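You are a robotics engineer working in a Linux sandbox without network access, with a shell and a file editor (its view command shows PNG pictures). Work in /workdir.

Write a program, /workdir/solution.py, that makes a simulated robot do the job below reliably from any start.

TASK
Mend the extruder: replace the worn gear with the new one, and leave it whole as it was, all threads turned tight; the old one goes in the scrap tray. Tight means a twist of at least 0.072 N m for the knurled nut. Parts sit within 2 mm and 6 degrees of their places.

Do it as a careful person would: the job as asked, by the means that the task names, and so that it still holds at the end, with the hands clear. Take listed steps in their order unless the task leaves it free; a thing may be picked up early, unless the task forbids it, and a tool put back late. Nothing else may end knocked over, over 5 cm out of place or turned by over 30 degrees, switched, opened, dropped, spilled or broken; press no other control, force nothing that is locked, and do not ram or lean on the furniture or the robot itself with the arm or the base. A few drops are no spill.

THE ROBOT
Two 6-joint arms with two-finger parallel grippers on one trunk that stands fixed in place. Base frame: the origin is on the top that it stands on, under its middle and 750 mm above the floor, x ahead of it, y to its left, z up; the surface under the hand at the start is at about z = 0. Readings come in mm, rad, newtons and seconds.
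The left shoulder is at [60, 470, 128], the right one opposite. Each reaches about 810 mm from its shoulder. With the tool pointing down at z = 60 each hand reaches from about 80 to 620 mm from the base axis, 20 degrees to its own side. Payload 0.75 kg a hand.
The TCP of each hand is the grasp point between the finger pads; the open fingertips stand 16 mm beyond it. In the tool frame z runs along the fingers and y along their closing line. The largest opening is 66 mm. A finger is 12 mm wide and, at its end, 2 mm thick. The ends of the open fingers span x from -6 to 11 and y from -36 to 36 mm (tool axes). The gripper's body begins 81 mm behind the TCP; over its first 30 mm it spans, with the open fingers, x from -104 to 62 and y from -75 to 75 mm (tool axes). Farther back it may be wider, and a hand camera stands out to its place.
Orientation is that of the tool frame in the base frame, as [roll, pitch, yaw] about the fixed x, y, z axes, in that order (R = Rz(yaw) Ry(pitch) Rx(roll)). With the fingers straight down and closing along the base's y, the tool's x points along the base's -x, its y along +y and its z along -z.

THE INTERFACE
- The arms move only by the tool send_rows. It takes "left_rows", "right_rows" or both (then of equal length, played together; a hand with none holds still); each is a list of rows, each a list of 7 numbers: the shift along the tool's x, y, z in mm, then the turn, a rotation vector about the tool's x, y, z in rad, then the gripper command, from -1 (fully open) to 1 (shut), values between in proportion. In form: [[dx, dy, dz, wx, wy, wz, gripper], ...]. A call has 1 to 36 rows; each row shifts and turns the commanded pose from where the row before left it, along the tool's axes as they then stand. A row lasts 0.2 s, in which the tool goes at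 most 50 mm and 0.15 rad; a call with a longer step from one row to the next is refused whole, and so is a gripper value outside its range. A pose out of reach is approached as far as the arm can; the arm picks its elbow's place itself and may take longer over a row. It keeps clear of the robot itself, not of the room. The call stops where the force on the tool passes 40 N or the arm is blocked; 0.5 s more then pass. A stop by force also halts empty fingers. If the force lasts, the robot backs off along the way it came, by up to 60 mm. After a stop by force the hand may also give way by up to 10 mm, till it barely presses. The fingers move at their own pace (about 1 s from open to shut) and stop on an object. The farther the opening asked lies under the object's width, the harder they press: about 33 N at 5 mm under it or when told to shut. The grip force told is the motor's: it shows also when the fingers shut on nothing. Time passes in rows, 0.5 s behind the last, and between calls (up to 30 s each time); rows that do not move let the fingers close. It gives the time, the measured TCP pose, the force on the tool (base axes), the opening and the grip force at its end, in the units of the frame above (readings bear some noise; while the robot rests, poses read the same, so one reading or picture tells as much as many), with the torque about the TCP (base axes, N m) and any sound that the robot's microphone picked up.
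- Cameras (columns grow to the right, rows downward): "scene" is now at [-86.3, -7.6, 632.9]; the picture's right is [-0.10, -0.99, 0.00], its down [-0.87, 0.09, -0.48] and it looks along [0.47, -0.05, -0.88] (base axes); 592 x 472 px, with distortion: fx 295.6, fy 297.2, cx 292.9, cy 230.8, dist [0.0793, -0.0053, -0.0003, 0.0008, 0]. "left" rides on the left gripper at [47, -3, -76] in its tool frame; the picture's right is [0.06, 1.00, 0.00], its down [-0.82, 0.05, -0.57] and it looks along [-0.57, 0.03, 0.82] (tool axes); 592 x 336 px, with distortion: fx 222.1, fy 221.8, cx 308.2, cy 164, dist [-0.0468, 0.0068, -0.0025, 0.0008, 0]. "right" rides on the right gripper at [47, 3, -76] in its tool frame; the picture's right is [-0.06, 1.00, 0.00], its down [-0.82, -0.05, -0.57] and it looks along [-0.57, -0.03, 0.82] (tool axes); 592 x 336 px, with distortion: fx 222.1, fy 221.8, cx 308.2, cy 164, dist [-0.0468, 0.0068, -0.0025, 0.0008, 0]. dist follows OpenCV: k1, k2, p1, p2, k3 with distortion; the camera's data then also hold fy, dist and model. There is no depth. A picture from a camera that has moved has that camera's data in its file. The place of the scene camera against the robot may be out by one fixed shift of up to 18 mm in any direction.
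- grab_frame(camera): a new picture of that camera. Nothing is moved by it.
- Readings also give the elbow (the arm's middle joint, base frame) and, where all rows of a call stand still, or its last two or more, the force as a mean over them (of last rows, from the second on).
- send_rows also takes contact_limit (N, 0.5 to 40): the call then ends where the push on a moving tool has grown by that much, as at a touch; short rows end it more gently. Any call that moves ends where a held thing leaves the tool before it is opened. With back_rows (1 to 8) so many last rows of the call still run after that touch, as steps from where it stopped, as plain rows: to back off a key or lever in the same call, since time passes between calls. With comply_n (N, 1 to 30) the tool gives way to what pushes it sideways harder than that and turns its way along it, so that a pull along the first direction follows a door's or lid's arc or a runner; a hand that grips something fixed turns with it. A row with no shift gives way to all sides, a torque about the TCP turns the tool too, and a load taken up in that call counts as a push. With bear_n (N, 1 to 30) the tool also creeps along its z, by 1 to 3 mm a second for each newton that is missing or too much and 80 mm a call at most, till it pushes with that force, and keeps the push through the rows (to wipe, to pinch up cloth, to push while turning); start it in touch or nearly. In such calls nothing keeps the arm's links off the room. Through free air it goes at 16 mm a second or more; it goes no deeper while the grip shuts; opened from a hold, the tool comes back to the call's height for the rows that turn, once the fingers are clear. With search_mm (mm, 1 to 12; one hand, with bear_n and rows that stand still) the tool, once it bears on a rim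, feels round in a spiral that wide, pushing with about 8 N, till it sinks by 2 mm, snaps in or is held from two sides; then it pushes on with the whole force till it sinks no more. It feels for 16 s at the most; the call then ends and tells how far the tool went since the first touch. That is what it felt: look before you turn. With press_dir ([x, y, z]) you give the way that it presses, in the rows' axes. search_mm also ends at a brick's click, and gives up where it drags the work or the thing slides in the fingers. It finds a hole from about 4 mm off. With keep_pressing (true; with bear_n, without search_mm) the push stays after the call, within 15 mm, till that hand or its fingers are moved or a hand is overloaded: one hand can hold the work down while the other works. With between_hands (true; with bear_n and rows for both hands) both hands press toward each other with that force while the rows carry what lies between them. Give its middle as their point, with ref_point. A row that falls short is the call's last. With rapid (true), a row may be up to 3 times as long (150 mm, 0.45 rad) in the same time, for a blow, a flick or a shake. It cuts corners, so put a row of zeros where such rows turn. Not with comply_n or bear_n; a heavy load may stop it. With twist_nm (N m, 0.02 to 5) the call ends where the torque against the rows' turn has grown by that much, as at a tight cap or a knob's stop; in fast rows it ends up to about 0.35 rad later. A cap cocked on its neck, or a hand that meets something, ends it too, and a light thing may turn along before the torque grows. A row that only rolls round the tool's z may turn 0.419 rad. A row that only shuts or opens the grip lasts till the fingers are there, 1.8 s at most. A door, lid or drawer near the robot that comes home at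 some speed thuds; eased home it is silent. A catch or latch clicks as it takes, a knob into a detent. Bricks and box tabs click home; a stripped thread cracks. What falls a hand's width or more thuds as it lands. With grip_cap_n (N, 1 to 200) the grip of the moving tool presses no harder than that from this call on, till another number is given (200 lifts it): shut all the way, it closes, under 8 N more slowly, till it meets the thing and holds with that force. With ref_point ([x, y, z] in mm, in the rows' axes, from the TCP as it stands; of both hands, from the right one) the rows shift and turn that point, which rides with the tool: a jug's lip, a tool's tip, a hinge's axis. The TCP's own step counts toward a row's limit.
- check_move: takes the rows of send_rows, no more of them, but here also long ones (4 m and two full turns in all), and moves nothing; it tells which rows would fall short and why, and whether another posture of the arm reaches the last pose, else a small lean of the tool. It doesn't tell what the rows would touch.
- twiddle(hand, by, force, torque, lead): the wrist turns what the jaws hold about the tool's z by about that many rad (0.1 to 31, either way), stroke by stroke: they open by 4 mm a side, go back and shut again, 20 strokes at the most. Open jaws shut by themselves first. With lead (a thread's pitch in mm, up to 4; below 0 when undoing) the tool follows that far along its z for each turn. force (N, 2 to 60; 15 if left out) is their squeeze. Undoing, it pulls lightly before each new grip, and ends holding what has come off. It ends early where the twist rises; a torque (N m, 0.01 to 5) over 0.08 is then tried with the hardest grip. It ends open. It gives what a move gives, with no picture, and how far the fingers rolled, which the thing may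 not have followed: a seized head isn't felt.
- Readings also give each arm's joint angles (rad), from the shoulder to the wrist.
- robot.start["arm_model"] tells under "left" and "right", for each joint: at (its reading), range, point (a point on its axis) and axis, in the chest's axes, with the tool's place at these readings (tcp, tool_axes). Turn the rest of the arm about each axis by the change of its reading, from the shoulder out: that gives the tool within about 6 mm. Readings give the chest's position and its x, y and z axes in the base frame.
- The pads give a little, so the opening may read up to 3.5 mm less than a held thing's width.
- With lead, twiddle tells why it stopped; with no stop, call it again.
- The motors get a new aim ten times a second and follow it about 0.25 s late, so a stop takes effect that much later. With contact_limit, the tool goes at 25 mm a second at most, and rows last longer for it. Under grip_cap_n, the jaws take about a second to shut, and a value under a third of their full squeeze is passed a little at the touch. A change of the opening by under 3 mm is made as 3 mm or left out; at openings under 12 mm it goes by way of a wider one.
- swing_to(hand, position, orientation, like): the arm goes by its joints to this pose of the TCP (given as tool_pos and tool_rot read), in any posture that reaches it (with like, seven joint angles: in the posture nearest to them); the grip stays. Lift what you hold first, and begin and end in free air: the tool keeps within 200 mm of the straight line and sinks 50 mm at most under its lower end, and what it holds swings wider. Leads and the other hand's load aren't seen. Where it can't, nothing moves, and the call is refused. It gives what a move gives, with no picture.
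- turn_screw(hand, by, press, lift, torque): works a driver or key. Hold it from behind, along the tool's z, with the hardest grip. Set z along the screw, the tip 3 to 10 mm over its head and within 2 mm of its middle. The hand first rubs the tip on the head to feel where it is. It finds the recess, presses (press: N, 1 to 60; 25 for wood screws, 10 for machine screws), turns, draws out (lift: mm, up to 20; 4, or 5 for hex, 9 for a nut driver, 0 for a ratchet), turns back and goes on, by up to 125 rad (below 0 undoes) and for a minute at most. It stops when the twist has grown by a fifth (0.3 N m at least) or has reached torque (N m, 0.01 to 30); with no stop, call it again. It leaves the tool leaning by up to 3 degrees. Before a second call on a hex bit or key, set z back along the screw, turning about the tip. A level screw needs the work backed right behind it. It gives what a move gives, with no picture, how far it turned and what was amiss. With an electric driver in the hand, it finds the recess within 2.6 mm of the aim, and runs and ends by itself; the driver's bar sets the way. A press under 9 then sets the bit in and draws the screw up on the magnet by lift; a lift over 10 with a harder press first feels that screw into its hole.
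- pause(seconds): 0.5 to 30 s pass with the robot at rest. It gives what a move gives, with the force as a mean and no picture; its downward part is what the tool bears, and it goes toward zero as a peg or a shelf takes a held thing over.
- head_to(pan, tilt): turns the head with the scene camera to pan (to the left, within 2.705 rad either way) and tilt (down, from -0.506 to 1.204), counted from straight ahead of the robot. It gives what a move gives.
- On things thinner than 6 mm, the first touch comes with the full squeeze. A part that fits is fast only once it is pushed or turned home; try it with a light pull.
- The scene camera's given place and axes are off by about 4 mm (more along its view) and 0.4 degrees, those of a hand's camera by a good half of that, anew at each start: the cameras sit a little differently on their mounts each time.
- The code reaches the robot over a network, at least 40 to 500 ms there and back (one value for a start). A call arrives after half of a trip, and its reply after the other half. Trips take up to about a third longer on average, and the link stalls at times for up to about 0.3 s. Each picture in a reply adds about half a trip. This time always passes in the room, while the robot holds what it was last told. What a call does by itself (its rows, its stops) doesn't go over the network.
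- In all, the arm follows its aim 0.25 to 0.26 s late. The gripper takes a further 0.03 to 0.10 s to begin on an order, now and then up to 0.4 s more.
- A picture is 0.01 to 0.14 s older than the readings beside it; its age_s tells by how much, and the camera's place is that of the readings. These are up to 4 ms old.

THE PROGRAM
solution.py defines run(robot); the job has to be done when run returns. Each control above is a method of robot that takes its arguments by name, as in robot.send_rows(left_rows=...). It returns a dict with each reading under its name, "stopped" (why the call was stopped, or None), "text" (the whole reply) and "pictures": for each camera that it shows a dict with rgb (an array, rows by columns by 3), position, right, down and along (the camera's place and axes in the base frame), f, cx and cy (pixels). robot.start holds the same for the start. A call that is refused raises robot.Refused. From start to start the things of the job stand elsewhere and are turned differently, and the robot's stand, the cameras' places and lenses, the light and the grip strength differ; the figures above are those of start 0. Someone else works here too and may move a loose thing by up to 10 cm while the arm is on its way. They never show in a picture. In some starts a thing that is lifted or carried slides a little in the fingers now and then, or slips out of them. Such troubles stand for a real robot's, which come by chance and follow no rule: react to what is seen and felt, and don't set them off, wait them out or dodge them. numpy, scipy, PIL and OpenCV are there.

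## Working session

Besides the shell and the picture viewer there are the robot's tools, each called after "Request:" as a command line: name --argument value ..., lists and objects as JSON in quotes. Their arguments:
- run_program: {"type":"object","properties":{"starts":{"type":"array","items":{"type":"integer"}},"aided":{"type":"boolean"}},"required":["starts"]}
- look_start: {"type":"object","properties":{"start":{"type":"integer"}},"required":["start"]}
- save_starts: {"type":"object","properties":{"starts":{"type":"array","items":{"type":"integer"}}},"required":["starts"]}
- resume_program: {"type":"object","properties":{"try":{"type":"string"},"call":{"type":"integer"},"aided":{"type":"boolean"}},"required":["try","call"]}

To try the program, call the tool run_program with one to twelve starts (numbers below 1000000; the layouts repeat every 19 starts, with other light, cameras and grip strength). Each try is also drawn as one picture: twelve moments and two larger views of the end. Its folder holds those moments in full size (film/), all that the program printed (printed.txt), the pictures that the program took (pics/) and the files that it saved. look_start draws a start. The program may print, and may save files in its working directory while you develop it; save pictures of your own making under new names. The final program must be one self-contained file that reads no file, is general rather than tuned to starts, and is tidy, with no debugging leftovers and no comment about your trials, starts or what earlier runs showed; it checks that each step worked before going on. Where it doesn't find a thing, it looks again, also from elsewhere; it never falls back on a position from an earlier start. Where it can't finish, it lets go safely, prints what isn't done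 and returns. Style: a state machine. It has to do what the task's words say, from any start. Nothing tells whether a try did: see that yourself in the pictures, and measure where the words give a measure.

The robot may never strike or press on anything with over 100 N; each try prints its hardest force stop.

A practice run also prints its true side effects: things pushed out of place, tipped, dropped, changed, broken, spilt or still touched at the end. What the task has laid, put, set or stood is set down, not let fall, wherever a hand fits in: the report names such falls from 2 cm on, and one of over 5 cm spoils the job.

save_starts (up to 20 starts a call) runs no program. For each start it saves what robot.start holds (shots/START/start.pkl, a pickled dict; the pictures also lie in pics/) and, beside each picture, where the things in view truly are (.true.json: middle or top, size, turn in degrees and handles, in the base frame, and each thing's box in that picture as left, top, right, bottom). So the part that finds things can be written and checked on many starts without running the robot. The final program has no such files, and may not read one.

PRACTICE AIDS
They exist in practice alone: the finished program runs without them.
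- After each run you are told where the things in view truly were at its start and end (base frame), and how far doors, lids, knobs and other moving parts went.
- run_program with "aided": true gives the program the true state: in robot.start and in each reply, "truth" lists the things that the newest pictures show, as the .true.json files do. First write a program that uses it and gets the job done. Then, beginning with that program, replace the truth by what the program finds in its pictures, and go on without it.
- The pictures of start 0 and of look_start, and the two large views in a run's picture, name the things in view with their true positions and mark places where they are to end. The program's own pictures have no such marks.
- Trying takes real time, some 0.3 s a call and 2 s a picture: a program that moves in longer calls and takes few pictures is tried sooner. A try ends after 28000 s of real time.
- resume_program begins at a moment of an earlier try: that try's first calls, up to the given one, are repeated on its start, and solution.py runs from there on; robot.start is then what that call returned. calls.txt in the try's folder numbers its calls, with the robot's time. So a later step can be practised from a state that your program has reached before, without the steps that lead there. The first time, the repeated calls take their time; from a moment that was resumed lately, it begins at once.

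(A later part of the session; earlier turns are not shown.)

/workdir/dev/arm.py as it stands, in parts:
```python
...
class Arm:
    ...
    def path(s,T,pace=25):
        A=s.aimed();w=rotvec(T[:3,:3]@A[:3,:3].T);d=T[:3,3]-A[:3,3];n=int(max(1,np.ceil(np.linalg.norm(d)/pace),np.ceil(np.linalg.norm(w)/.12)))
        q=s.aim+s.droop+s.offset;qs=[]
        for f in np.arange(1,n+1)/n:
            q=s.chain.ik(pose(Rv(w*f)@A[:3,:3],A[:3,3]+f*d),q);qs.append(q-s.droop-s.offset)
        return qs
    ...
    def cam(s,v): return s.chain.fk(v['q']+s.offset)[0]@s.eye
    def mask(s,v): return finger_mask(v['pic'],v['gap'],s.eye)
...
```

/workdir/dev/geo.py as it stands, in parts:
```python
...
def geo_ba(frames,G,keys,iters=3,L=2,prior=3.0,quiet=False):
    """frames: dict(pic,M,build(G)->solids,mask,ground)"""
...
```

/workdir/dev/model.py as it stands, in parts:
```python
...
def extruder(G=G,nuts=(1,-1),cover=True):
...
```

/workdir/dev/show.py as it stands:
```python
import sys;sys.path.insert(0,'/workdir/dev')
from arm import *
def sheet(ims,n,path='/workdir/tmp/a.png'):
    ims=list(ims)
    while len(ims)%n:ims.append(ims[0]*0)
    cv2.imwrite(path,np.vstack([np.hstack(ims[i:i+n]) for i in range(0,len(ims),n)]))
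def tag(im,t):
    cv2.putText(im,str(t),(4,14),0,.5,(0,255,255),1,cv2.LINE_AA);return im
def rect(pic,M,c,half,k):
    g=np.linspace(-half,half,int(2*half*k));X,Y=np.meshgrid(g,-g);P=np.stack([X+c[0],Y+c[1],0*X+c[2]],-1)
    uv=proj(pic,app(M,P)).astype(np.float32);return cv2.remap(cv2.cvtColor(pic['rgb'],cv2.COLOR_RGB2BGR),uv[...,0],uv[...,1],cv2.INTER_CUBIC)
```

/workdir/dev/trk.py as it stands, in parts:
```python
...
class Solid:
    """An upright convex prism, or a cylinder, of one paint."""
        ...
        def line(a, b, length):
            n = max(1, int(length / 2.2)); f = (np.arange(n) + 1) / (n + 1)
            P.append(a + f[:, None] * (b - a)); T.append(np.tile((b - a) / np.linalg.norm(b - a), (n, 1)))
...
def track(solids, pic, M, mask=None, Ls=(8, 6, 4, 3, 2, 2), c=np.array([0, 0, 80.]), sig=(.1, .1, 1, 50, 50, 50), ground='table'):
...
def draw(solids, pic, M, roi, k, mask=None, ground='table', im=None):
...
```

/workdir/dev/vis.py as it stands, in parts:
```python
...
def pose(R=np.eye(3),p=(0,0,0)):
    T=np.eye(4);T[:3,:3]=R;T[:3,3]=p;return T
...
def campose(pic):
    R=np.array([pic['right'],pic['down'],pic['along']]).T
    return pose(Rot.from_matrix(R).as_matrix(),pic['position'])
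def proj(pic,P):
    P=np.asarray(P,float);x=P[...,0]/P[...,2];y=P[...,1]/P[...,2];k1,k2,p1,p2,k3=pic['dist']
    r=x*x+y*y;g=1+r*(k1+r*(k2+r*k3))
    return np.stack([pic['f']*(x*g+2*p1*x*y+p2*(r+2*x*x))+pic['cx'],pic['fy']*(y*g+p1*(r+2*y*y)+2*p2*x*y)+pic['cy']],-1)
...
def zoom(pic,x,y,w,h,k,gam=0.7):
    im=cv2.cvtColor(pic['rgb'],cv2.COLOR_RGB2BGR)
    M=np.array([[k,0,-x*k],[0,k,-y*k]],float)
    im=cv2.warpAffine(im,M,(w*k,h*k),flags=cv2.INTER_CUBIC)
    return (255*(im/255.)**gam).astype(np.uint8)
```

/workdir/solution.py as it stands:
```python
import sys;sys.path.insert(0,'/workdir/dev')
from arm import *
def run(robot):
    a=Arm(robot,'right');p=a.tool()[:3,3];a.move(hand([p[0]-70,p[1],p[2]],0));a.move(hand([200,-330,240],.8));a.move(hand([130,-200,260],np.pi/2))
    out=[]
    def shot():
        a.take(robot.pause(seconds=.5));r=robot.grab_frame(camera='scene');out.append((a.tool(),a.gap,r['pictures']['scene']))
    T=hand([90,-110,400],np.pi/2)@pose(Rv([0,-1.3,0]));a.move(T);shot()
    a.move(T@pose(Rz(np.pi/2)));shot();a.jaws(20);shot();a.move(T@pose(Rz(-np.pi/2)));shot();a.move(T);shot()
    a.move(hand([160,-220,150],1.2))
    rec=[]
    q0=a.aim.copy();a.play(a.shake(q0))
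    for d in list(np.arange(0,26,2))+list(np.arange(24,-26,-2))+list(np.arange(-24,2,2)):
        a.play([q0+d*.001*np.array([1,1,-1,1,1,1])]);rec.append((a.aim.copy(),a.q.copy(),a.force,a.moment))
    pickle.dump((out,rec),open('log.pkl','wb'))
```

Request:
run_program --starts '[0,7]' --aided true

```text
start 0: the program ran to its end; ended at 79 s after 71 calls; force stops 0; side effects: none; picture: runs/010_start0/film.png
truly, at the start (base frame, mm): extruder middle [163.0, -225.0, 46.0], turned -91.0 degrees; extruder cover middle [163.0, -225.0, 77.0], turned -91.0 degrees; new gear middle [226.0, 12.0, 13.0], turned -88.0 degrees; knurled nut middle [148.0, -209.0, 89.0], turned -91.0 degrees; knurled nut middle [178.0, -240.0, 89.0], turned -91.0 degrees; scrap top [205.0, 134.0, 4.0], turned -99.0 degrees; leaflet middle [376.0, -265.0, 169.0], turned -90.0 degrees; soldering iron middle [325.0, -490.0, 39.0], turned -90.0 degrees; cell charger test button middle [330.0, 390.0, 25.0], slid to -0.0 (shut 0.0, open 3.0); cell charger middle [400.0, 390.0, 17.0], turned -90.0 degrees; iron rest middle [300.0, -490.0, 24.0], turned -90.0 degrees; soldering iron cord middle [306.0, -428.0, 6.0]; reflow hot plate start button middle [252.0, 525.0, 28.0], slid to -0.0 (shut 0.0, open 3.0); rough bracket middle [220.0, 470.0, 21.0], turned -90.0 degrees; tip cleaner middle [440.0, -600.0, 20.0], turned -90.0 degrees; bench power supply volts dial middle [399.0, 222.0, 75.0], turned to 0.0 degrees (shut 0.0, open 180.0)
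truly, at the end (base frame, mm): extruder middle [163.0, -225.0, 46.0], turned -91.0 degrees; extruder cover middle [163.0, -225.0, 77.0], turned -91.0 degrees; new gear middle [226.0, 12.0, 13.0], turned -88.0 degrees; knurled nut middle [148.0, -209.0, 89.0], turned -91.0 degrees; knurled nut middle [178.0, -240.0, 89.0], turned -91.0 degrees; scrap top [205.0, 134.0, 4.0], turned -99.0 degrees; leaflet middle [376.0, -265.0, 169.0], turned -90.0 degrees; spares tray middle [228.0, -43.0, 5.0], turned -88.0 degrees; cell charger test button middle [330.0, 390.0, 25.0], slid to -0.0 (shut 0.0, open 3.0); cell charger middle [400.0, 390.0, 17.0], turned -90.0 degrees; reflow hot plate start button middle [252.0, 525.0, 28.0], slid to -0.0 (shut 0.0, open 3.0); soldering iron cord middle [306.0, -428.0, 6.0]; rough bracket middle [220.0, 470.0, 21.0], turned -90.0 degrees; bench power supply volts dial middle [399.0, 222.0, 75.0], turned to 0.0 degrees (shut 0.0, open 180.0); soldering iron middle [325.0, -490.0, 39.0], turned -90.0 degrees; bench power supply power switch middle [403.0, 240.0, 28.0], turned to -7.0 degrees (shut -7.0, open 7.0)
truly, parts that move: cell charger test button slides from 0 (shut) to 3 (open) mm: -0 at the start, -0 to -0 on the way, -0 at the end; reflow hot plate start button slides from 0 (shut) to 3 (open) mm: -0 at the start, -0 to -0 on the way, -0 at the end; bench power supply volts dial turns from 0 (shut) to 180 (open) degrees: 0 at the start, 0 to 0 on the way, 0 at the end; bench power supply power switch turns from -7 (shut) to 7 (open) degrees: -7 at the start, -7 to -7 on the way, -7 at the end; insert press knob slides from 0 (shut) to 75 (open) mm: -0 at the start, -0 to -0 on the way, -0 at the end; test fan turns from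 0 (shut) to 360 (open) degrees: 0 at the start, 0 to 0 on the way, 0 at the end; bench power supply output button slides from 0 (shut) to 3 (open) mm: -0 at the start, -0 to -0 on the way, -0 at the end

start 7: the program ran to its end; ended at 91 s after 71 calls; force stops 0; side effects: none; picture: runs/010_start7/film.png
truly, at the start (base frame, mm): extruder middle [146.0, -182.0, 46.0], turned -36.0 degrees; extruder cover middle [146.0, -182.0, 77.0], turned -36.0 degrees; new gear middle [210.0, 41.0, 13.0], turned -102.0 degrees; knurled nut middle [124.0, -185.0, 89.0], turned -36.0 degrees; knurled nut middle [168.0, -178.0, 89.0], turned -36.0 degrees; scrap top [223.0, 176.0, 4.0], turned -85.0 degrees; soldering station power switch middle [457.0, -422.0, 68.0], turned to -7.0 degrees (shut -7.0, open 7.0); soldering iron middle [325.0, -440.0, 39.0], turned -90.0 degrees; leaflet middle [376.0, -215.0, 169.0], turned -90.0 degrees; cell charger test button middle [330.0, 440.0, 25.0], slid to -0.0 (shut 0.0, open 3.0); cell charger middle [400.0, 440.0, 17.0], turned -90.0 degrees; iron rest middle [300.0, -440.0, 24.0], turned -90.0 degrees; bench power supply volts dial middle [399.0, 272.0, 75.0], turned to 0.0 degrees (shut 0.0, open 180.0); soldering iron cord middle [306.0, -378.0, 6.0]; tip cleaner middle [440.0, -550.0, 20.0], turned -90.0 degrees; bench power supply power switch middle [403.0, 290.0, 28.0], turned to -7.0 degrees (shut -7.0, open 7.0)
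truly, at the end (base frame, mm): extruder middle [146.0, -182.0, 46.0], turned -36.0 degrees; extruder cover middle [146.0, -182.0, 77.0], turned -36.0 degrees; new gear middle [210.0, 41.0, 13.0], turned -102.0 degrees; knurled nut middle [124.0, -185.0, 89.0], turned -36.0 degrees; knurled nut middle [168.0, -178.0, 89.0], turned -36.0 degrees; scrap top [223.0, 176.0, 4.0], turned -85.0 degrees; leaflet middle [376.0, -215.0, 169.0], turned -90.0 degrees; cell charger test button middle [330.0, 440.0, 25.0], slid to -0.0 (shut 0.0, open 3.0); spares tray middle [199.0, -13.0, 5.0], turned -102.0 degrees; cell charger middle [400.0, 440.0, 17.0], turned -90.0 degrees; soldering iron cord middle [306.0, -378.0, 6.0]; bench power supply volts dial middle [399.0, 272.0, 75.0], turned to 0.0 degrees (shut 0.0, open 180.0); soldering iron middle [325.0, -440.0, 39.0], turned -90.0 degrees; iron rest middle [300.0, -440.0, 24.0], turned -90.0 degrees; bench power supply power switch middle [403.0, 290.0, 28.0], turned to -7.0 degrees (shut -7.0, open 7.0); reflow hot plate start button middle [252.0, 575.0, 28.0], slid to -0.0 (shut 0.0, open 3.0)
truly, parts that move: soldering station power switch turns from -7 (shut) to 7 (open) degrees: -7 at the start, -7 to -7 on the way, -7 at the end; cell charger test button slides from 0 (shut) to 3 (open) mm: -0 at the start, -0 to -0 on the way, -0 at the end; bench power supply volts dial turns from 0 (shut) to 180 (open) degrees: 0 at the start, 0 to 0 on the way, 0 at the end; bench power supply power switch turns from -7 (shut) to 7 (open) degrees: -7 at the start, -7 to -7 on the way, -7 at the end; reflow hot plate start button slides from 0 (shut) to 3 (open) mm: -0 at the start, -0 to -0 on the way, -0 at the end; bench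 power supply output button slides from 0 (shut) to 3 (open) mm: -0 at the start, -0 to -0 on the way, -0 at the end; test fan turns from 0 (shut) to 360 (open) degrees: 0 at the start, 0 to 0 on the way, 0 at the end
```

```bash
cd /workdir; export OMP_NUM_THREADS=1; cat > tmp/v.py <<'E'
import sys;sys.path.insert(0,'/workdir/dev')
from show import *
out,rec=pickle.load(open('runs/010_start0/log.pkl','rb'))
ims=[]
for T,gap,pic in out[:4]+out[4:]:
    M=inv(campose(pic))@T;up=np.abs(T[2,:2]).argmax()
    g1=np.linspace(-150,150,450);g2=np.linspace(-260,40,450);A,Z=np.meshgrid(g1,g2);P=np.zeros(A.shape+(3,));P[...,1-up]=A;P[...,2]=Z
    uv=proj(pic,app(M,P)).astype(np.float32);im=cv2.remap(cv2.cvtColor(pic['rgb'],cv2.COLOR_RGB2BGR),uv[...,0],uv[...,1],cv2.INTER_CUBIC);im=(255*(im/255.)**.5).astype(np.uint8)
    for v in range(-150,151,50):cv2.line(im,(int((v+150)*1.5),0),(int((v+150)*1.5),450),(0,255,255) if v==0 else (255,255,0),1)
    for v in range(-250,1,50):cv2.line(im,(0,int((v+260)*1.5)),(450,int((v+260)*1.5)),(0,255,255) if v==0 else (255,255,0),1)
    ims.append(tag(im,'horizontal axis: '+'xy'[1-up]))
sheet(ims,3)
for s in(0,7):
    out,rec=pickle.load(open(f'runs/010_start{s}/log.pkl','rb'))
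    A=np.array([r[0] for r in rec]);Q=np.array([r[1] for r in rec])
    np.set_printoptions(precision=1)
    for k in range(len(A)):
        if s==0 or k%2==0:print(int(round((A[k,0]-A[0,0])*1000)),(Q[k]-A[0])*1000*[1,1,-1,1,1,1])
E
python3 tmp/v.py
```

```text
0 [  0.9   3.   -5.3 -15.3   3.6   6.5]
2 [  1.    2.7  -5.5 -15.3   1.6   6.6]
4 [  0.3   2.4  -5.9 -14.2   0.7   5.7]
6 [  2.4  11.   -1.7 -13.2   6.3   7.4]
8 [  7.5  10.8  -1.5 -13.1   6.7  12.5]
10 [ 6.5 11.5 -0.5 -8.9  7.  11.3]
12 [11.7 12.   0.3 -8.9  9.4 14.5]
14 [13.7 11.1  1.2 -5.7 11.2 16.6]
16 [14.3 11.5  1.9 -5.7 11.5 15.2]
18 [14.7 18.9  7.1 -3.6 21.2 15.1]
20 [16.7 18.9  7.4 -3.5 21.5 17. ]
22 [18.3 24.5 10.2  2.3 22.7 26.1]
24 [20.6 25.2 10.9  2.3 22.7 26.4]
24 [20.7 25.3 11.7  2.3 23.3 26.5]
22 [21.2 24.7 11.1  2.3 23.4 27. ]
20 [21.4 24.9 11.7  2.4 23.7 27.2]
18 [21.4 24.9 11.7  2.4 23.7 27.2]
16 [20.5 25.6 12.2  2.2 16.5 26.4]
14 [18.  26.2 12.7  2.1 16.5 23.9]
12 [13.9 25.  10.6  2.  15.5 19.8]
10 [12.9 20.5  9.2 -5.7  9.7 15.8]
8 [12.2 21.4  9.9 -5.7 11.6 17.1]
6 [10.4 21.7 10.6 -7.8 11.9 14.9]
4 [ 9.2 16.   4.5 -6.8  5.6 13.5]
2 [ 4.6 11.1  3.4 -6.9  4.3  8.9]
0 [  2.4  10.1  -0.3 -16.3  -0.6   6.4]
-2 [  2.   10.4   0.6 -16.3   2.1   5.9]
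-4 [ -3.4  10.9   1.  -16.4   2.    1.6]
-6 [ -7.9  10.5   0.3 -16.4   1.6  -3. ]
-8 [ -8.5   2.4  -7.  -23.6  -5.7  -2.3]
-10 [ -7.1   2.1  -7.6 -25.7  -6.1  -0.4]
-12 [ -8.    0.2  -8.7 -24.7  -7.4  -6.6]
-14 [ -8.2  -0.4  -8.5 -25.7  -6.7  -8.5]
-16 [ -9.2  -0.9  -8.4 -25.7  -6.   -9.5]
-18 [-10.4  -4.9 -12.9 -35.1  -6.9 -10. ]
-20 [-14.4  -7.  -13.9 -35.  -11.8 -13.9]
-22 [-20.2  -8.1 -14.9 -34.9 -11.9 -19.7]
-24 [-21.6 -10.8 -15.7 -34.8 -13.  -21.1]
-24 [-21.9 -11.4 -16.2 -34.8 -13.  -21.4]
-22 [-21.5 -10.2 -15.1 -34.9 -11.1 -21. ]
-20 [-21.7 -11.9 -16.6 -34.8 -13.  -21.2]
-18 [-20.5 -12.1 -17.2 -34.8 -15.3 -19.9]
-16 [-19.  -12.2 -17.7 -34.8 -15.6 -18.4]
-14 [-16.5 -10.5 -17.  -32.9  -9.5 -16.6]
-12 [-14.5 -10.4 -17.3 -32.9  -9.8 -12.6]
-10 [-11.  -10.3 -17.5 -28.8  -9.7  -3.3]
-8 [-10.7 -10.4 -17.6 -28.8  -9.6  -3. ]
-6 [ -9.8  -8.2 -17.3 -26.8  -4.5  -2.8]
-4 [ -6.4  -9.4 -17.6 -23.6  -3.5  -0.3]
-2 [ -6.6  -5.1 -15.3 -18.4  -3.4  -0. ]
0 [ -6.1  -4.8 -15.4 -18.4  -3.8   0.5]
0 [  2.1  10.6   0.8 -18.4  -0.9   6.6]
4 [  1.    9.6  -0.8 -13.2  -1.5   6.1]
8 [  3.    9.9  -0.2 -11.1   7.8   7.5]
12 [ 9.  10.2  0.5 -6.8  8.2 12.2]
16 [10.7 18.2  3.3 -4.7 13.1 12.3]
20 [17.  20.   6.8 -1.4 15.8 19.7]
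24 [21.5 21.6  8.   2.1 15.3 23.4]
22 [22.  22.8  9.1  2.1 15.3 23.9]
18 [20.8 23.4 10.4  2.1 16.  22.6]
14 [16.9 22.6 10.   1.9 15.4 18.8]
10 [16.1 23.7 11.4 -8.8 13.8 17.8]
6 [ 8.  21.7  9.6 -6.9  6.9  7.3]
2 [  6.   18.6   7.3 -16.3   5.6   6.9]
-2 [  2.9  12.1   1.5 -16.4  -0.7   2.9]
-6 [ -3.7  11.9   0.9 -25.8  -2.4  -3.1]
-10 [ -3.7   4.4  -5.9 -25.7 -10.6  -2.9]
-14 [-10.2   2.5  -7.9 -25.7 -11.   -9.4]
-18 [-11.4  -1.8 -11.5 -34.  -14.4  -9.1]
-22 [-20.9  -7.5 -15.4 -34.7 -20.1 -20.2]
-24 [-21.9  -8.6 -16.8 -35.8 -20.4 -20.9]
-20 [-20.5  -9.9 -18.  -35.8 -20.3 -19.4]
-16 [-15.7 -10.1 -18.5 -35.8 -20.4 -12.6]
-12 [-15.5 -10.2 -18.9 -35.  -14.6 -10.9]
-8 [-11.5 -10.2 -18.5 -29.7 -13.9  -9.4]
-4 [ -6.1  -5.2 -15.2 -27.9  -5.5  -4.7]
0 [  1.2  -0.1 -12.8 -20.5  -3.9   2.4]
```

View /workdir/tmp/a.png

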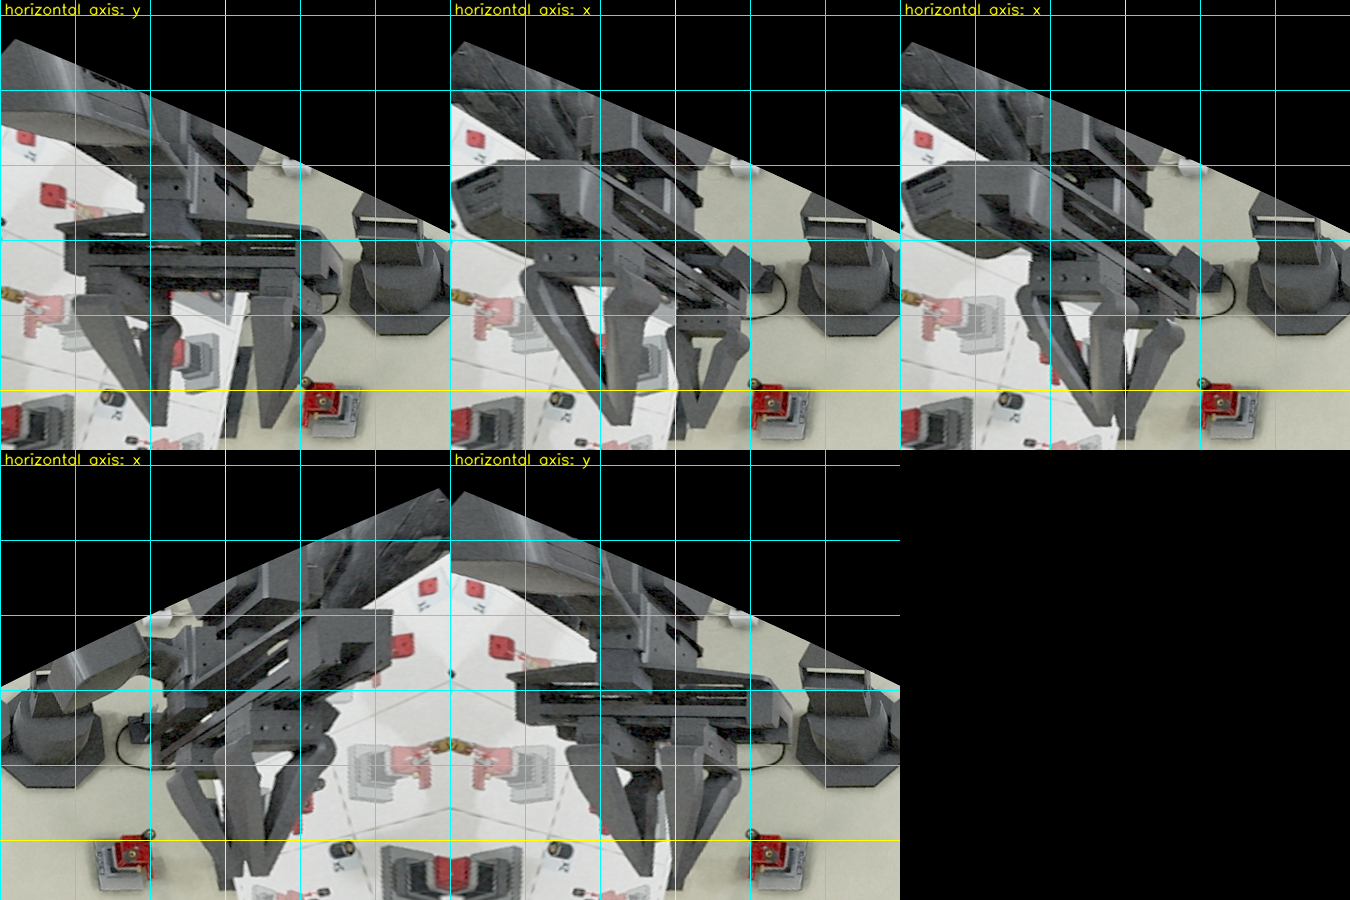

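```bash
cd /workdir; export OMP_NUM_THREADS=1
cat > tmp/v.py <<'E'
import sys;sys.path.insert(0,'/workdir/dev')
from show import *
D=pickle.load(open('runs/009_start0/log.pkl','rb'));L=D['log']
ims=[tag(zoom(L[i]['pic'],230,70,150,130,3),'%d %s'%(i,L[i]['tag'])) for i in (0,1,2,3,13,14,15,16,17,18,19,20)]
sheet(ims,4)
E
python3 tmp/v.py
```

```text
(no output)
```

View /workdir/tmp/a.png

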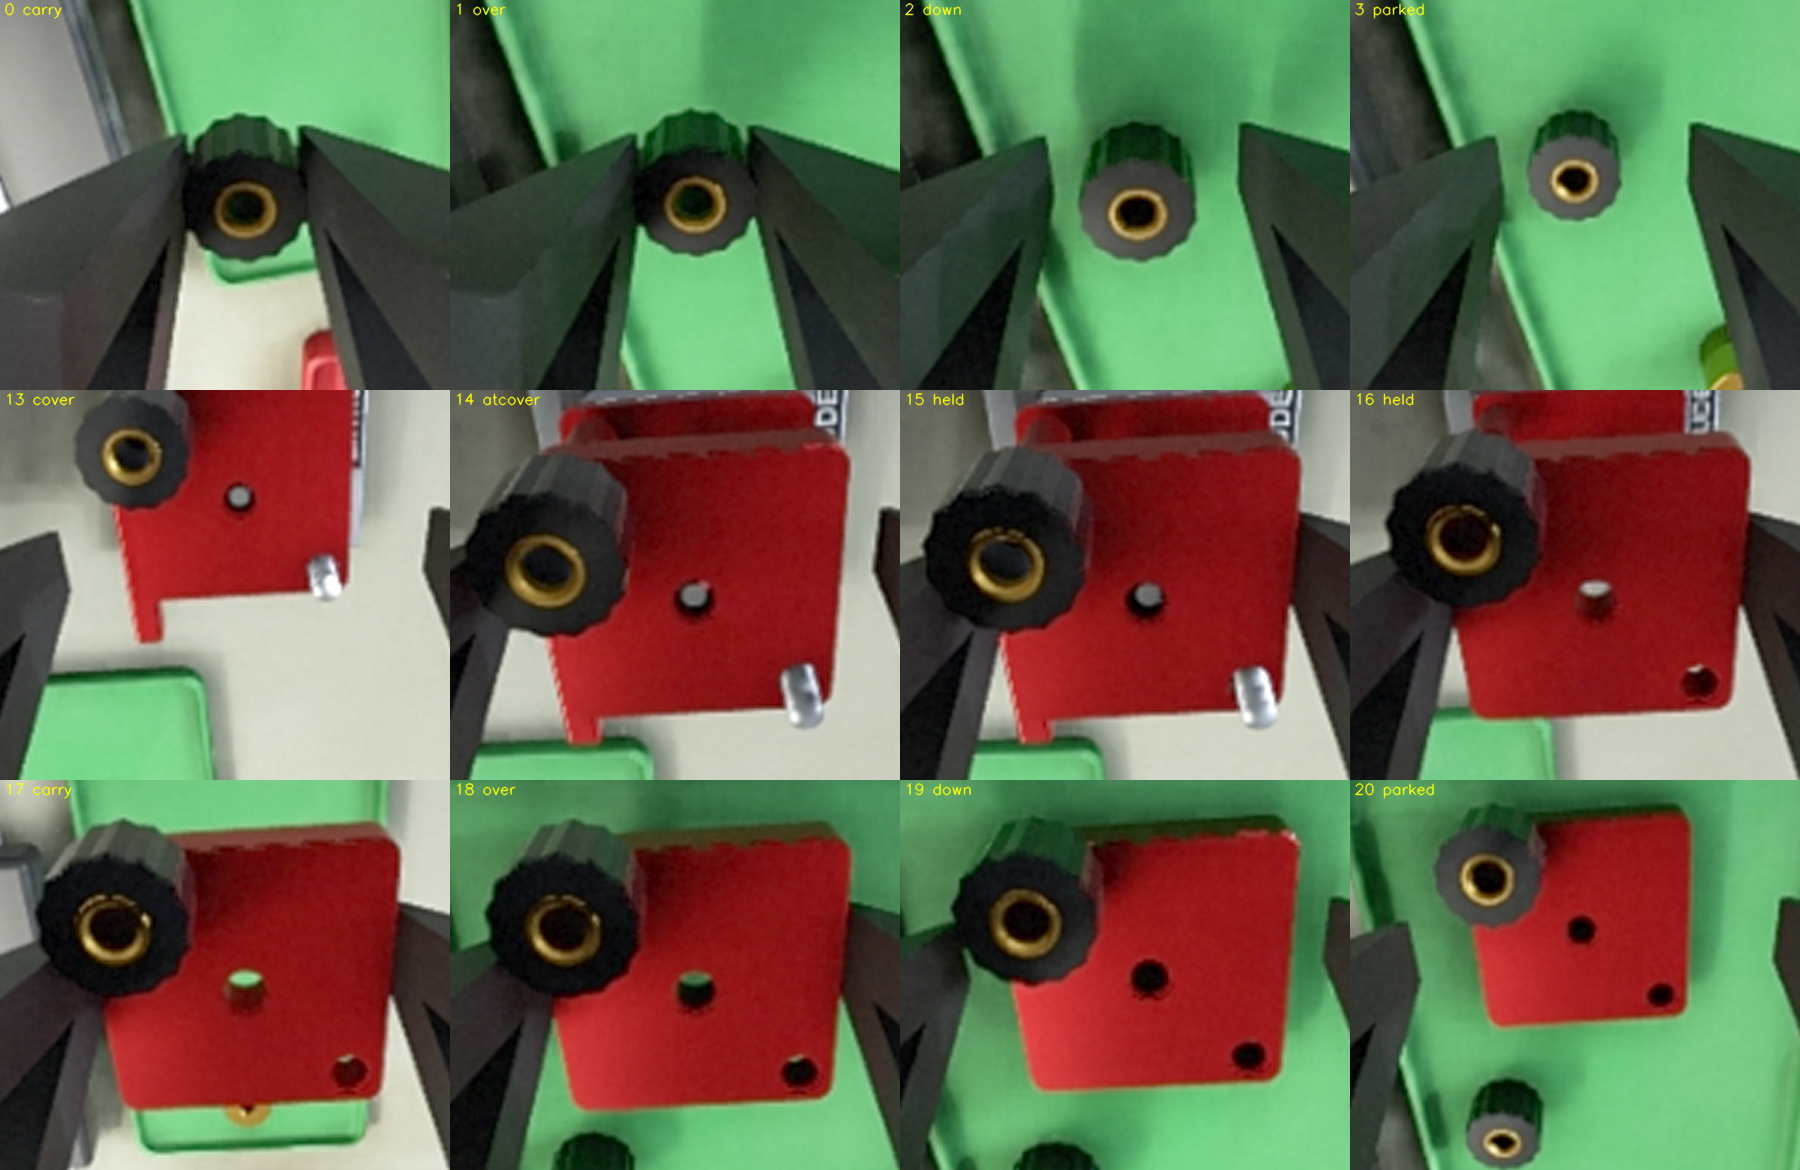

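```bash
cd /workdir; export OMP_NUM_THREADS=1; cat > tmp/v.py <<'E'
import json,glob,collections,pickle,numpy as np
A=collections.defaultdict(list)
for s in range(19):
    T={}
    for f in sorted(glob.glob(f'shots/{s}/pics/*.true.json')):
        J=json.load(open(f));J=J if isinstance(J,list) else J.get('things',J)
        for t in J:T.setdefault(t['name'],t)
    for n,t in T.items():A[n].append(t)
    st=pickle.load(open(f'shots/{s}/start.pkl','rb'));print(s,st['left_tool_pos'],np.round(st['left_tool_rot'],1),st['right_tool_pos'],np.round(st['right_tool_rot'],1),st['head pan, tilt'],np.round(st['pictures']['scene']['position']),st['chest position'])
for n,l in A.items():
    c=np.array([t.get('centre',t.get('top')) for t in l]);print(n,len(l),c.min(0),c.max(0),set(tuple(t.get('size',())) for t in l))
E
python3 tmp/v.py
```

```text
0 [395.8, 469.7, 256.8] [ 3.1 -0.   3.1] [334.2, -455.4, 263.2] [ 3.1 -0.  -3.1] [-0.103, 1.073] [-86.  -8. 633.] [0.0, 0.1, 128.2]
1 [395.2, 468.4, 250.9] [ 3.1 -0.   3.1] [381.7, -440.5, 257.6] [ 3.1 -0.   3.1] [0.098, 1.201] [-97.   6. 624.] [-0.1, -0.1, 128.1]
2 [394.6, 468.5, 202.1] [-3.1 -0.   3.1] [264.5, -325.1, 348.3] [-3.1 -0.  -3.1] [0.044, 1.201] [-97.   3. 624.] [0.3, -0.1, 128.0]
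3 [287.7, 13.5, 223.9] [ 3.1 -0.   3.1] [312.9, -277.9, 313.2] [-3.1 -0.  -3.1] [-0.009, 1.066] [-85.  -1. 634.] [-0.1, 0.3, 127.9]
4 [395.3, 471.3, 202.4] [-3.1 -0.   3.1] [299.2, -338.5, 340.1] [-3.1 -0.   3.1] [-0.075, 1.061] [-85.  -6. 634.] [0.2, -0.1, 128.2]
5 [395.9, 468.8, 266.8] [ 3.1 -0.  -3.1] [325.5, -400.6, 273.4] [-3.1 -0.  -3.1] [-0.049, 1.129] [-91.  -3. 629.] [0.1, -0.1, 128.0]
6 [289.1, -1.2, 223.8] [ 3.1 -0.   3.1] [352.4, -466.9, 314.3] [-3.1 -0.   3.1] [0.127, 1.201] [-98.   8. 624.] [-0.2, 0.0, 128.1]
7 [396.3, 469.5, 266.4] [ 3.1 -0.   3.1] [363.3, -438.2, 273.3] [-3.1 -0.  -3.1] [-0.014, 1.201] [-97.  -1. 624.] [-0.1, 0.0, 128.1]
8 [286.1, 39.3, 262.5] [ 3.1 -0.   3.1] [335.6, -249.0, 264.9] [-3.1 -0.  -3.1] [0.103, 1.054] [-85.   8. 634.] [0.1, -0.1, 128.1]
9 [394.7, 470.2, 202.6] [ 3.1 -0.  -3.1] [271.8, -318.8, 332.5] [-3.1 -0.  -3.1] [-0.096, 1.201] [-97.  -6. 624.] [-0.3, 0.0, 127.9]
10 [396.3, 469.2, 265.2] [ 3.1 -0.   3.1] [354.5, -372.5, 271.1] [-3.1 -0.  -3.1] [0.115, 0.934] [-75.  10. 644.] [0.2, 0.2, 128.1]
11 [394.8, 469.9, 202.0] [ 3.1 -0.  -3.1] [294.5, -407.1, 352.8] [-3.1 -0.   3.1] [-0.206, 1.201] [-98. -13. 624.] [-0.3, -0.1, 128.1]
12 [395.6, 469.7, 242.4] [ 3.1 -0.  -3.1] [314.2, -348.9, 250.0] [-3.1 -0.  -3.1] [0.068, 1.012] [-81.   5. 638.] [-0.0, 0.1, 128.2]
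13 [394.2, 471.6, 202.2] [ 3.1 -0.   3.1] [285.7, -364.4, 325.3] [-3.1 -0.  -3.1] [-0.271, 1.201] [-99. -17. 624.] [0.1, -0.0, 128.1]
14 [394.8, 469.2, 202.2] [ 3.1 -0.  -3.1] [294.0, -338.5, 320.9] [-3.1 -0.  -3.1] [-0.03, 1.08] [-87.  -2. 632.] [0.0, 0.0, 128.0]
15 [396.5, 468.8, 294.4] [ 3.1 -0.  -3.1] [311.8, -379.0, 301.9] [-3.1 -0.  -3.1] [0.047, 1.115] [-90.   3. 630.] [-0.0, -0.0, 128.1]
16 [394.5, 468.3, 201.8] [-3.1 -0.  -3.1] [300.3, -326.4, 355.0] [-3.1 -0.  -3.1] [-0.178, 1.169] [-95. -12. 626.] [-0.1, 0.1, 128.1]
17 [396.2, 468.2, 268.3] [ 3.1 -0.   3.1] [272.9, -362.1, 274.3] [-3.1 -0.  -3.1] [-0.311, 1.148] [-96. -21. 628.] [-0.2, -0.1, 128.0]
18 [395.0, 468.1, 202.4] [ 3.1 -0.   3.1] [312.5, -404.9, 327.0] [-3.1 -0.  -3.1] [-0.108, 1.185] [-96.  -7. 625.] [-0.1, 0.0, 128.0]
extruder 19 [  48. -246.   46.] [ 251. -139.   46.] {(90.0, 70.0, 91.0)}
extruder cover 19 [  48. -246.   77.] [ 251. -139.   77.] {(42.0, 42.0, 9.0)}
new gear 19 [188. -11.  13.] [234. 132.  13.] {(18.0, 18.0, 18.0)}
knurled nut 19 [  32. -228.   89.] [ 235. -123.   89.] {(18.0, 18.0, 14.0)}
scrap 19 [181. 134.   4.] [236. 264.   4.] {(94.0, 84.0)}
leaflet 19 [ 376. -265.  169.] [ 376. -115.  169.] {(420.0, 143.0, 338.0)}
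soldering iron 13 [ 325. -490.   39.] [ 325. -340.   39.] {(18.0, 200.0, 18.0)}
cell charger test button 16 [330. 390.  25.] [330. 490.  25.] {()}
cell charger 16 [400. 390.  17.] [400. 490.  17.] {(120.0, 170.0, 34.0)}
iron rest 11 [ 300. -490.   24.] [ 300. -340.   24.] {(60.0, 170.0, 48.0)}
soldering iron cord 10 [ 306. -428.    6.] [ 306. -278.    6.] {()}
reflow hot plate start button 12 [252. 525.  28.] [252. 575.  28.] {()}
rough bracket 13 [220. 470.  21.] [220. 520.  21.] {(45.0, 30.0, 42.0)}
tip cleaner 6 [ 440. -600.   20.] [ 440. -450.   20.] {(64.0, 64.0, 40.0)}
bench power supply volts dial 16 [399. 222.  75.] [399. 322.  75.] {()}
soldering station power switch 3 [ 457. -422.   68.] [ 457. -422.   68.] {()}
bench power supply power switch 14 [403. 240.  28.] [403. 340.  28.] {()}
pasted board 9 [225. 400.   6.] [225. 400.   6.] {(70.0, 50.0, 12.0)}
test fan 11 [319. 240.  42.] [319. 340.  42.] {()}
bench power supply output button 11 [405. 198.  85.] [405. 298.  85.] {()}
worn gear 1 [ 251. -205.   63.] [ 251. -205.   63.] {(18.0, 18.0, 18.0)}
insert press knob 3 [416.  30. 230.] [416. 130. 230.] {()}
spares tray 3 [218.   0.   5.] [233.  77.   5.] {(180.0, 96.0, 9.0)}
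scrap tray 3 [181. 197.  10.] [206. 264.  10.] {(100.0, 90.0, 20.0)}
```

```bash
cd /workdir; export OMP_NUM_THREADS=1; cat > tmp/v2.py <<'E'
import sys;sys.path.insert(0,'/workdir/dev')
from show import *
ims=[]
for s in (0,3,4,6,8,9,12,17):
    pic=pickle.load(open(f'shots/{s}/start.pkl','rb'))['pictures']['scene']
    im=rect(pic,inv(campose(pic))@pose(Rz(-np.pi/2)),(20,130,0),430,1.0)[190:680]
    ims.append(tag(im,s))
sheet(ims,2)
E
python3 tmp/v2.py
```

```text
(no output)
```

View /workdir/tmp/a.png

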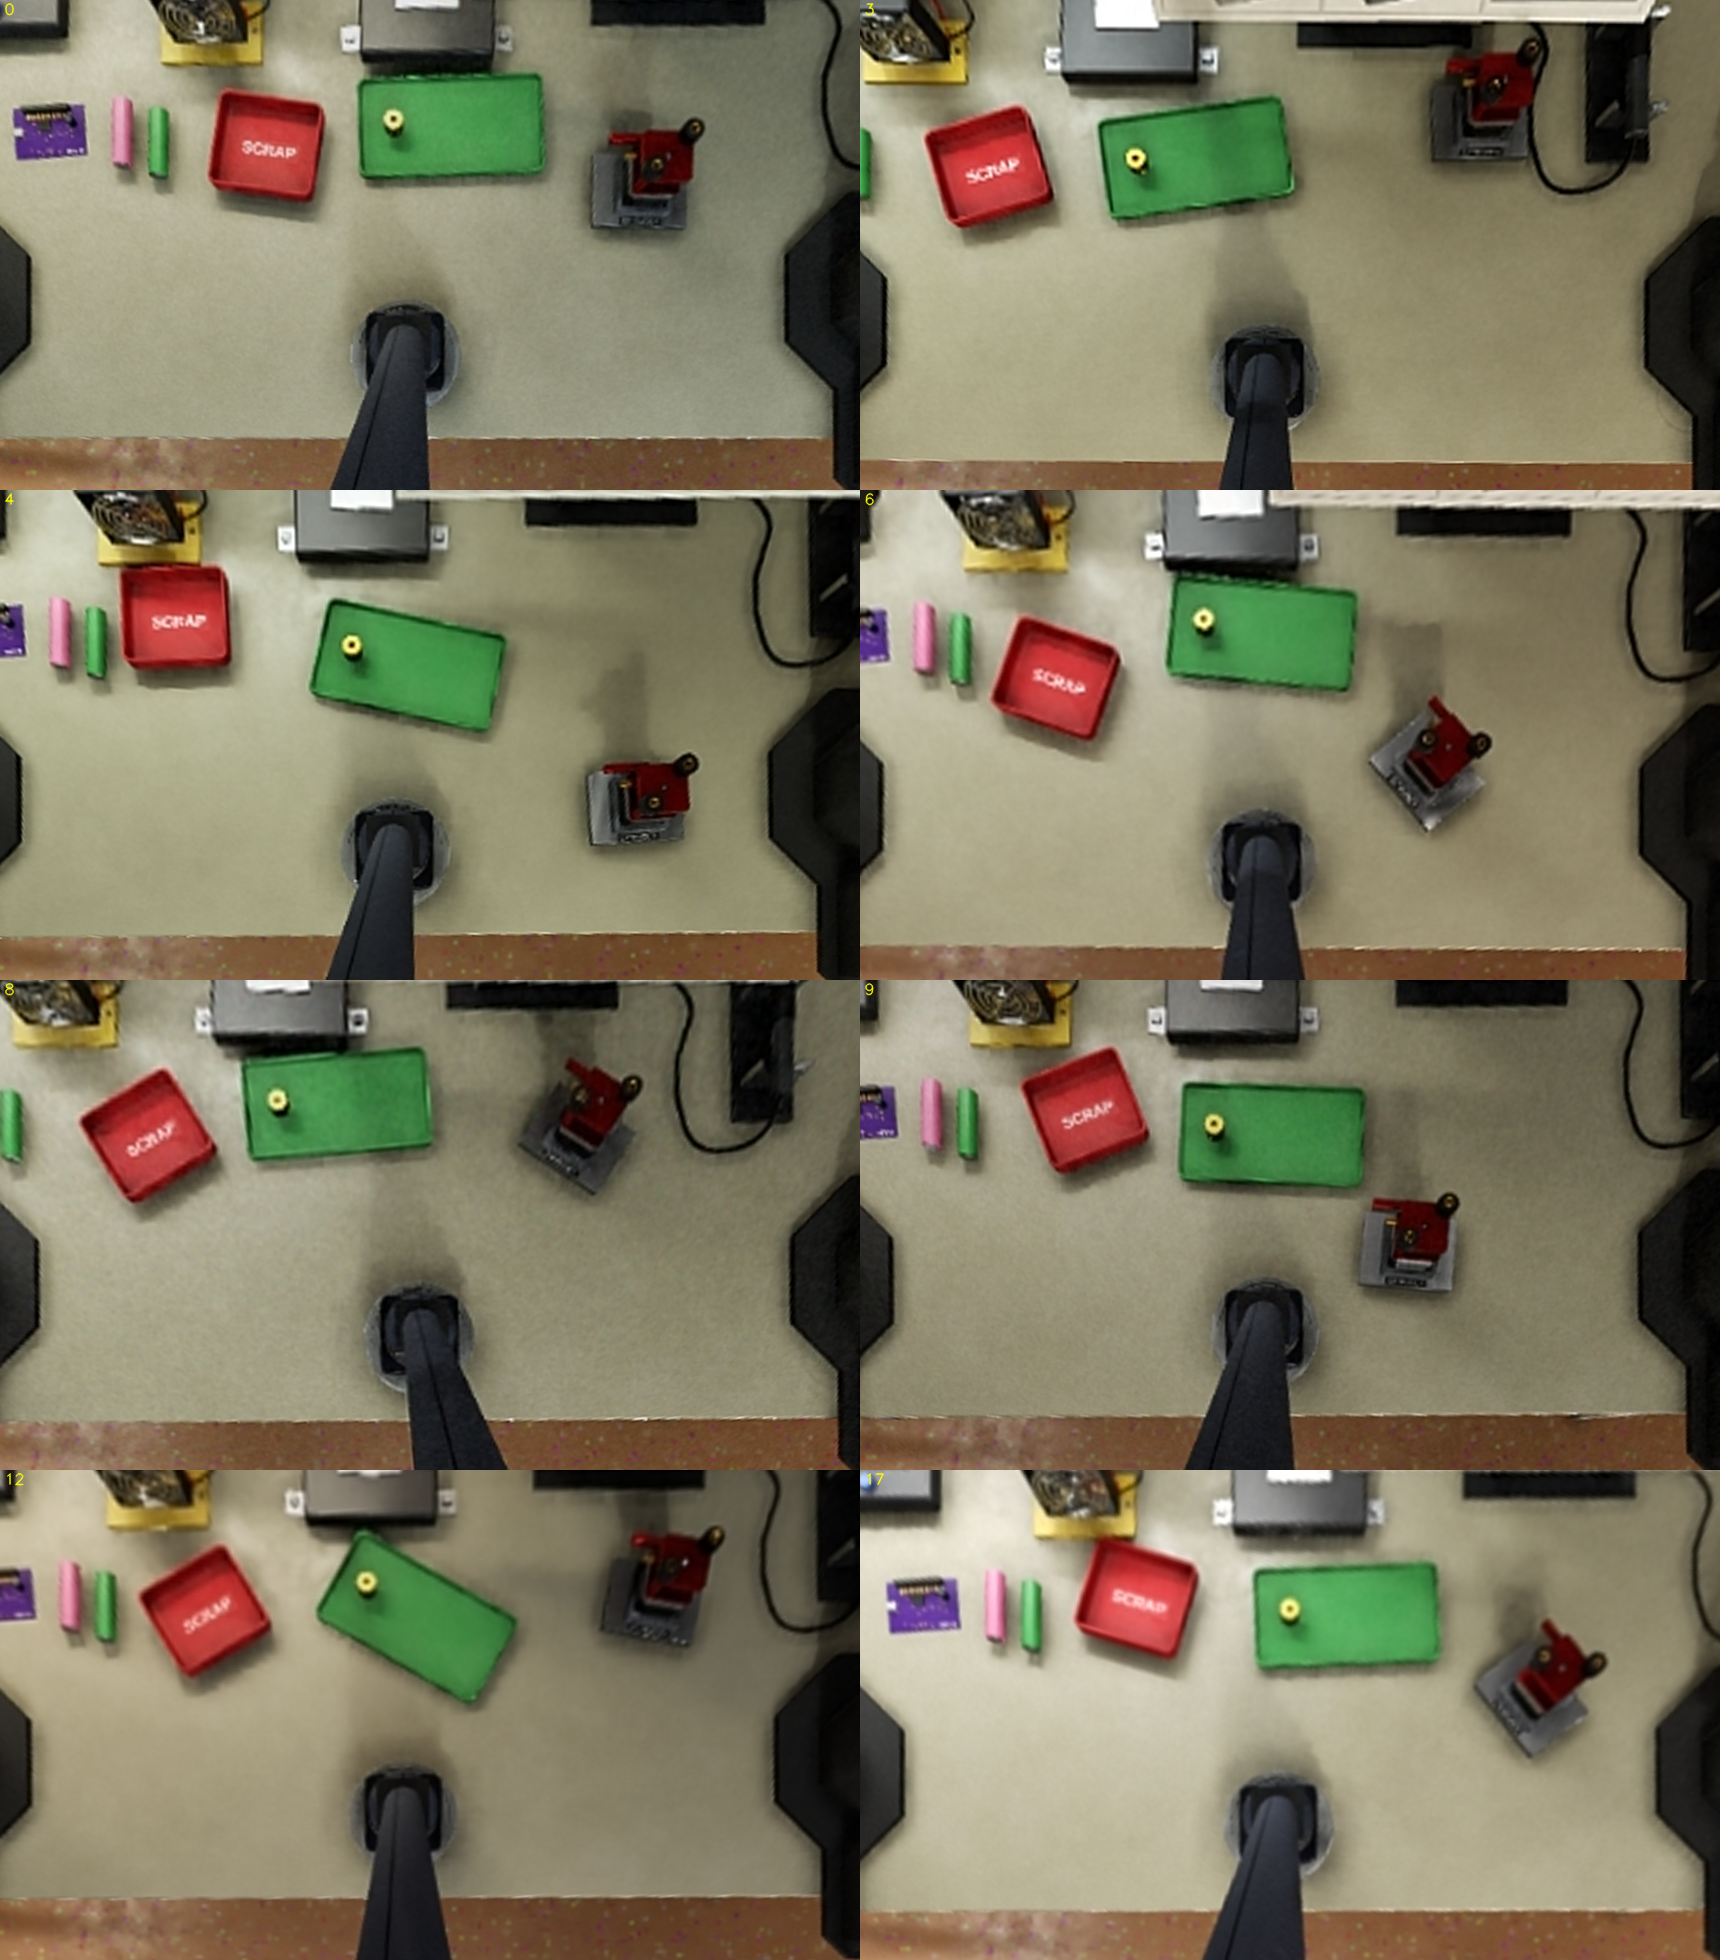

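```bash
cd /workdir; export OMP_NUM_THREADS=1; cat > tmp/v.py <<'E'
import sys;sys.path.insert(0,'/workdir/dev')
from show import *
from geo import *
D=pickle.load(open('runs/009_start0/log.pkl','rb'));L=D['log'];a=D['arm']
G2=dict(G);G2.update(gr=8.8,gz=72,gz0=54,ix=0.,iy=16.5,ir=6.5,iz=61.,poz=73.,stz=89.,shr=2.5,shz=80.,pz=53.)
def build(G):
    g=type('g',(),G);S=extruder(G,nuts=(),cover=False)
    S=[s for s in S if s.name!='post']
    for k in(1,-1):
        S+=[Solid('red',g.pz,g.poz,disc=(k*g.s,k*g.s,g.por)),Solid('steel',g.poz,g.stz,disc=(k*g.s,k*g.s,g.str))]
    S+=[Solid('grey',g.gz0,g.gz,disc=(0,0,g.gr)),Solid('any',g.gz,g.shz,disc=(0,0,3.5),weight=0),Solid('steel',g.pz,g.iz,disc=(g.ix,g.iy,g.ir)),Solid('any',g.pz,61,box(-30,-12,-5,5),weight=0)]
    return S
F=[dict(pic=v['pic'],M=inv(a.cam(v))@v['E'],build=build,mask=a.mask(v)) for v in L if v['tag']=='open']
for f in F:f['M'],_=track(build(G2),f['pic'],f['M'],f['mask'],(6,4,3))
keys=['gr','gz','ix','iy','ir','iz','poz','stz','str','por','pz','pw','pc','lz1','lx0','lx1','ly0','ly1','mz2','s']
geo_ba(F,G2,keys,3,4);geo_ba(F,G2,keys,4,2)
print([round(f['sc'],2) for f in F])
ims=[]
for f in [F[k] for k in(0,1,3,5,6,9)]:
    x,y=np.int32(proj(f['pic'],app(f['M'],[0,0,60])))-75;ims.append(draw(build(G2),f['pic'],f['M'],np.array([x,y,150,150]),4,f['mask']))
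sheet(ims,3)
E
python3 tmp/v.py
```

```text
gr=9.05, gz=71.74(~0.1), ix=-1.83, iy=16.27, ir=6.43, iz=61.83(~0.2), poz=72.94(~0.1), stz=89.98(~0.1), str=2.46, por=4.13, pz=52.67(~3.0), pw=21.12(~3.0), pc=2.10(~3.0), lz1=61.49(~0.1), lx0=-43.10, lx1=-5.66(~0.1), ly0=22.01, ly1=28.18, mz2=53.00(~3.0), s=15.54 | med 0.262 11 11
gr=8.89, gz=72.06(~0.2), ix=-2.06(~0.1), iy=16.15, ir=6.60, iz=61.89(~0.2), poz=73.20(~0.1), stz=90.19(~0.1), str=2.47, por=4.12, pz=52.67(~3.0), pw=21.12(~3.0), pc=2.10(~3.0), lz1=61.37(~0.1), lx0=-43.06(~0.1), lx1=-5.62(~0.2), ly0=21.87, ly1=28.31, mz2=53.00(~3.0), s=15.49 | med 0.219 11 11
[0.86, 0.92, 0.92, 0.89, 0.91, 0.92, 0.86, 0.93, 0.89, 0.92, 0.92]
```

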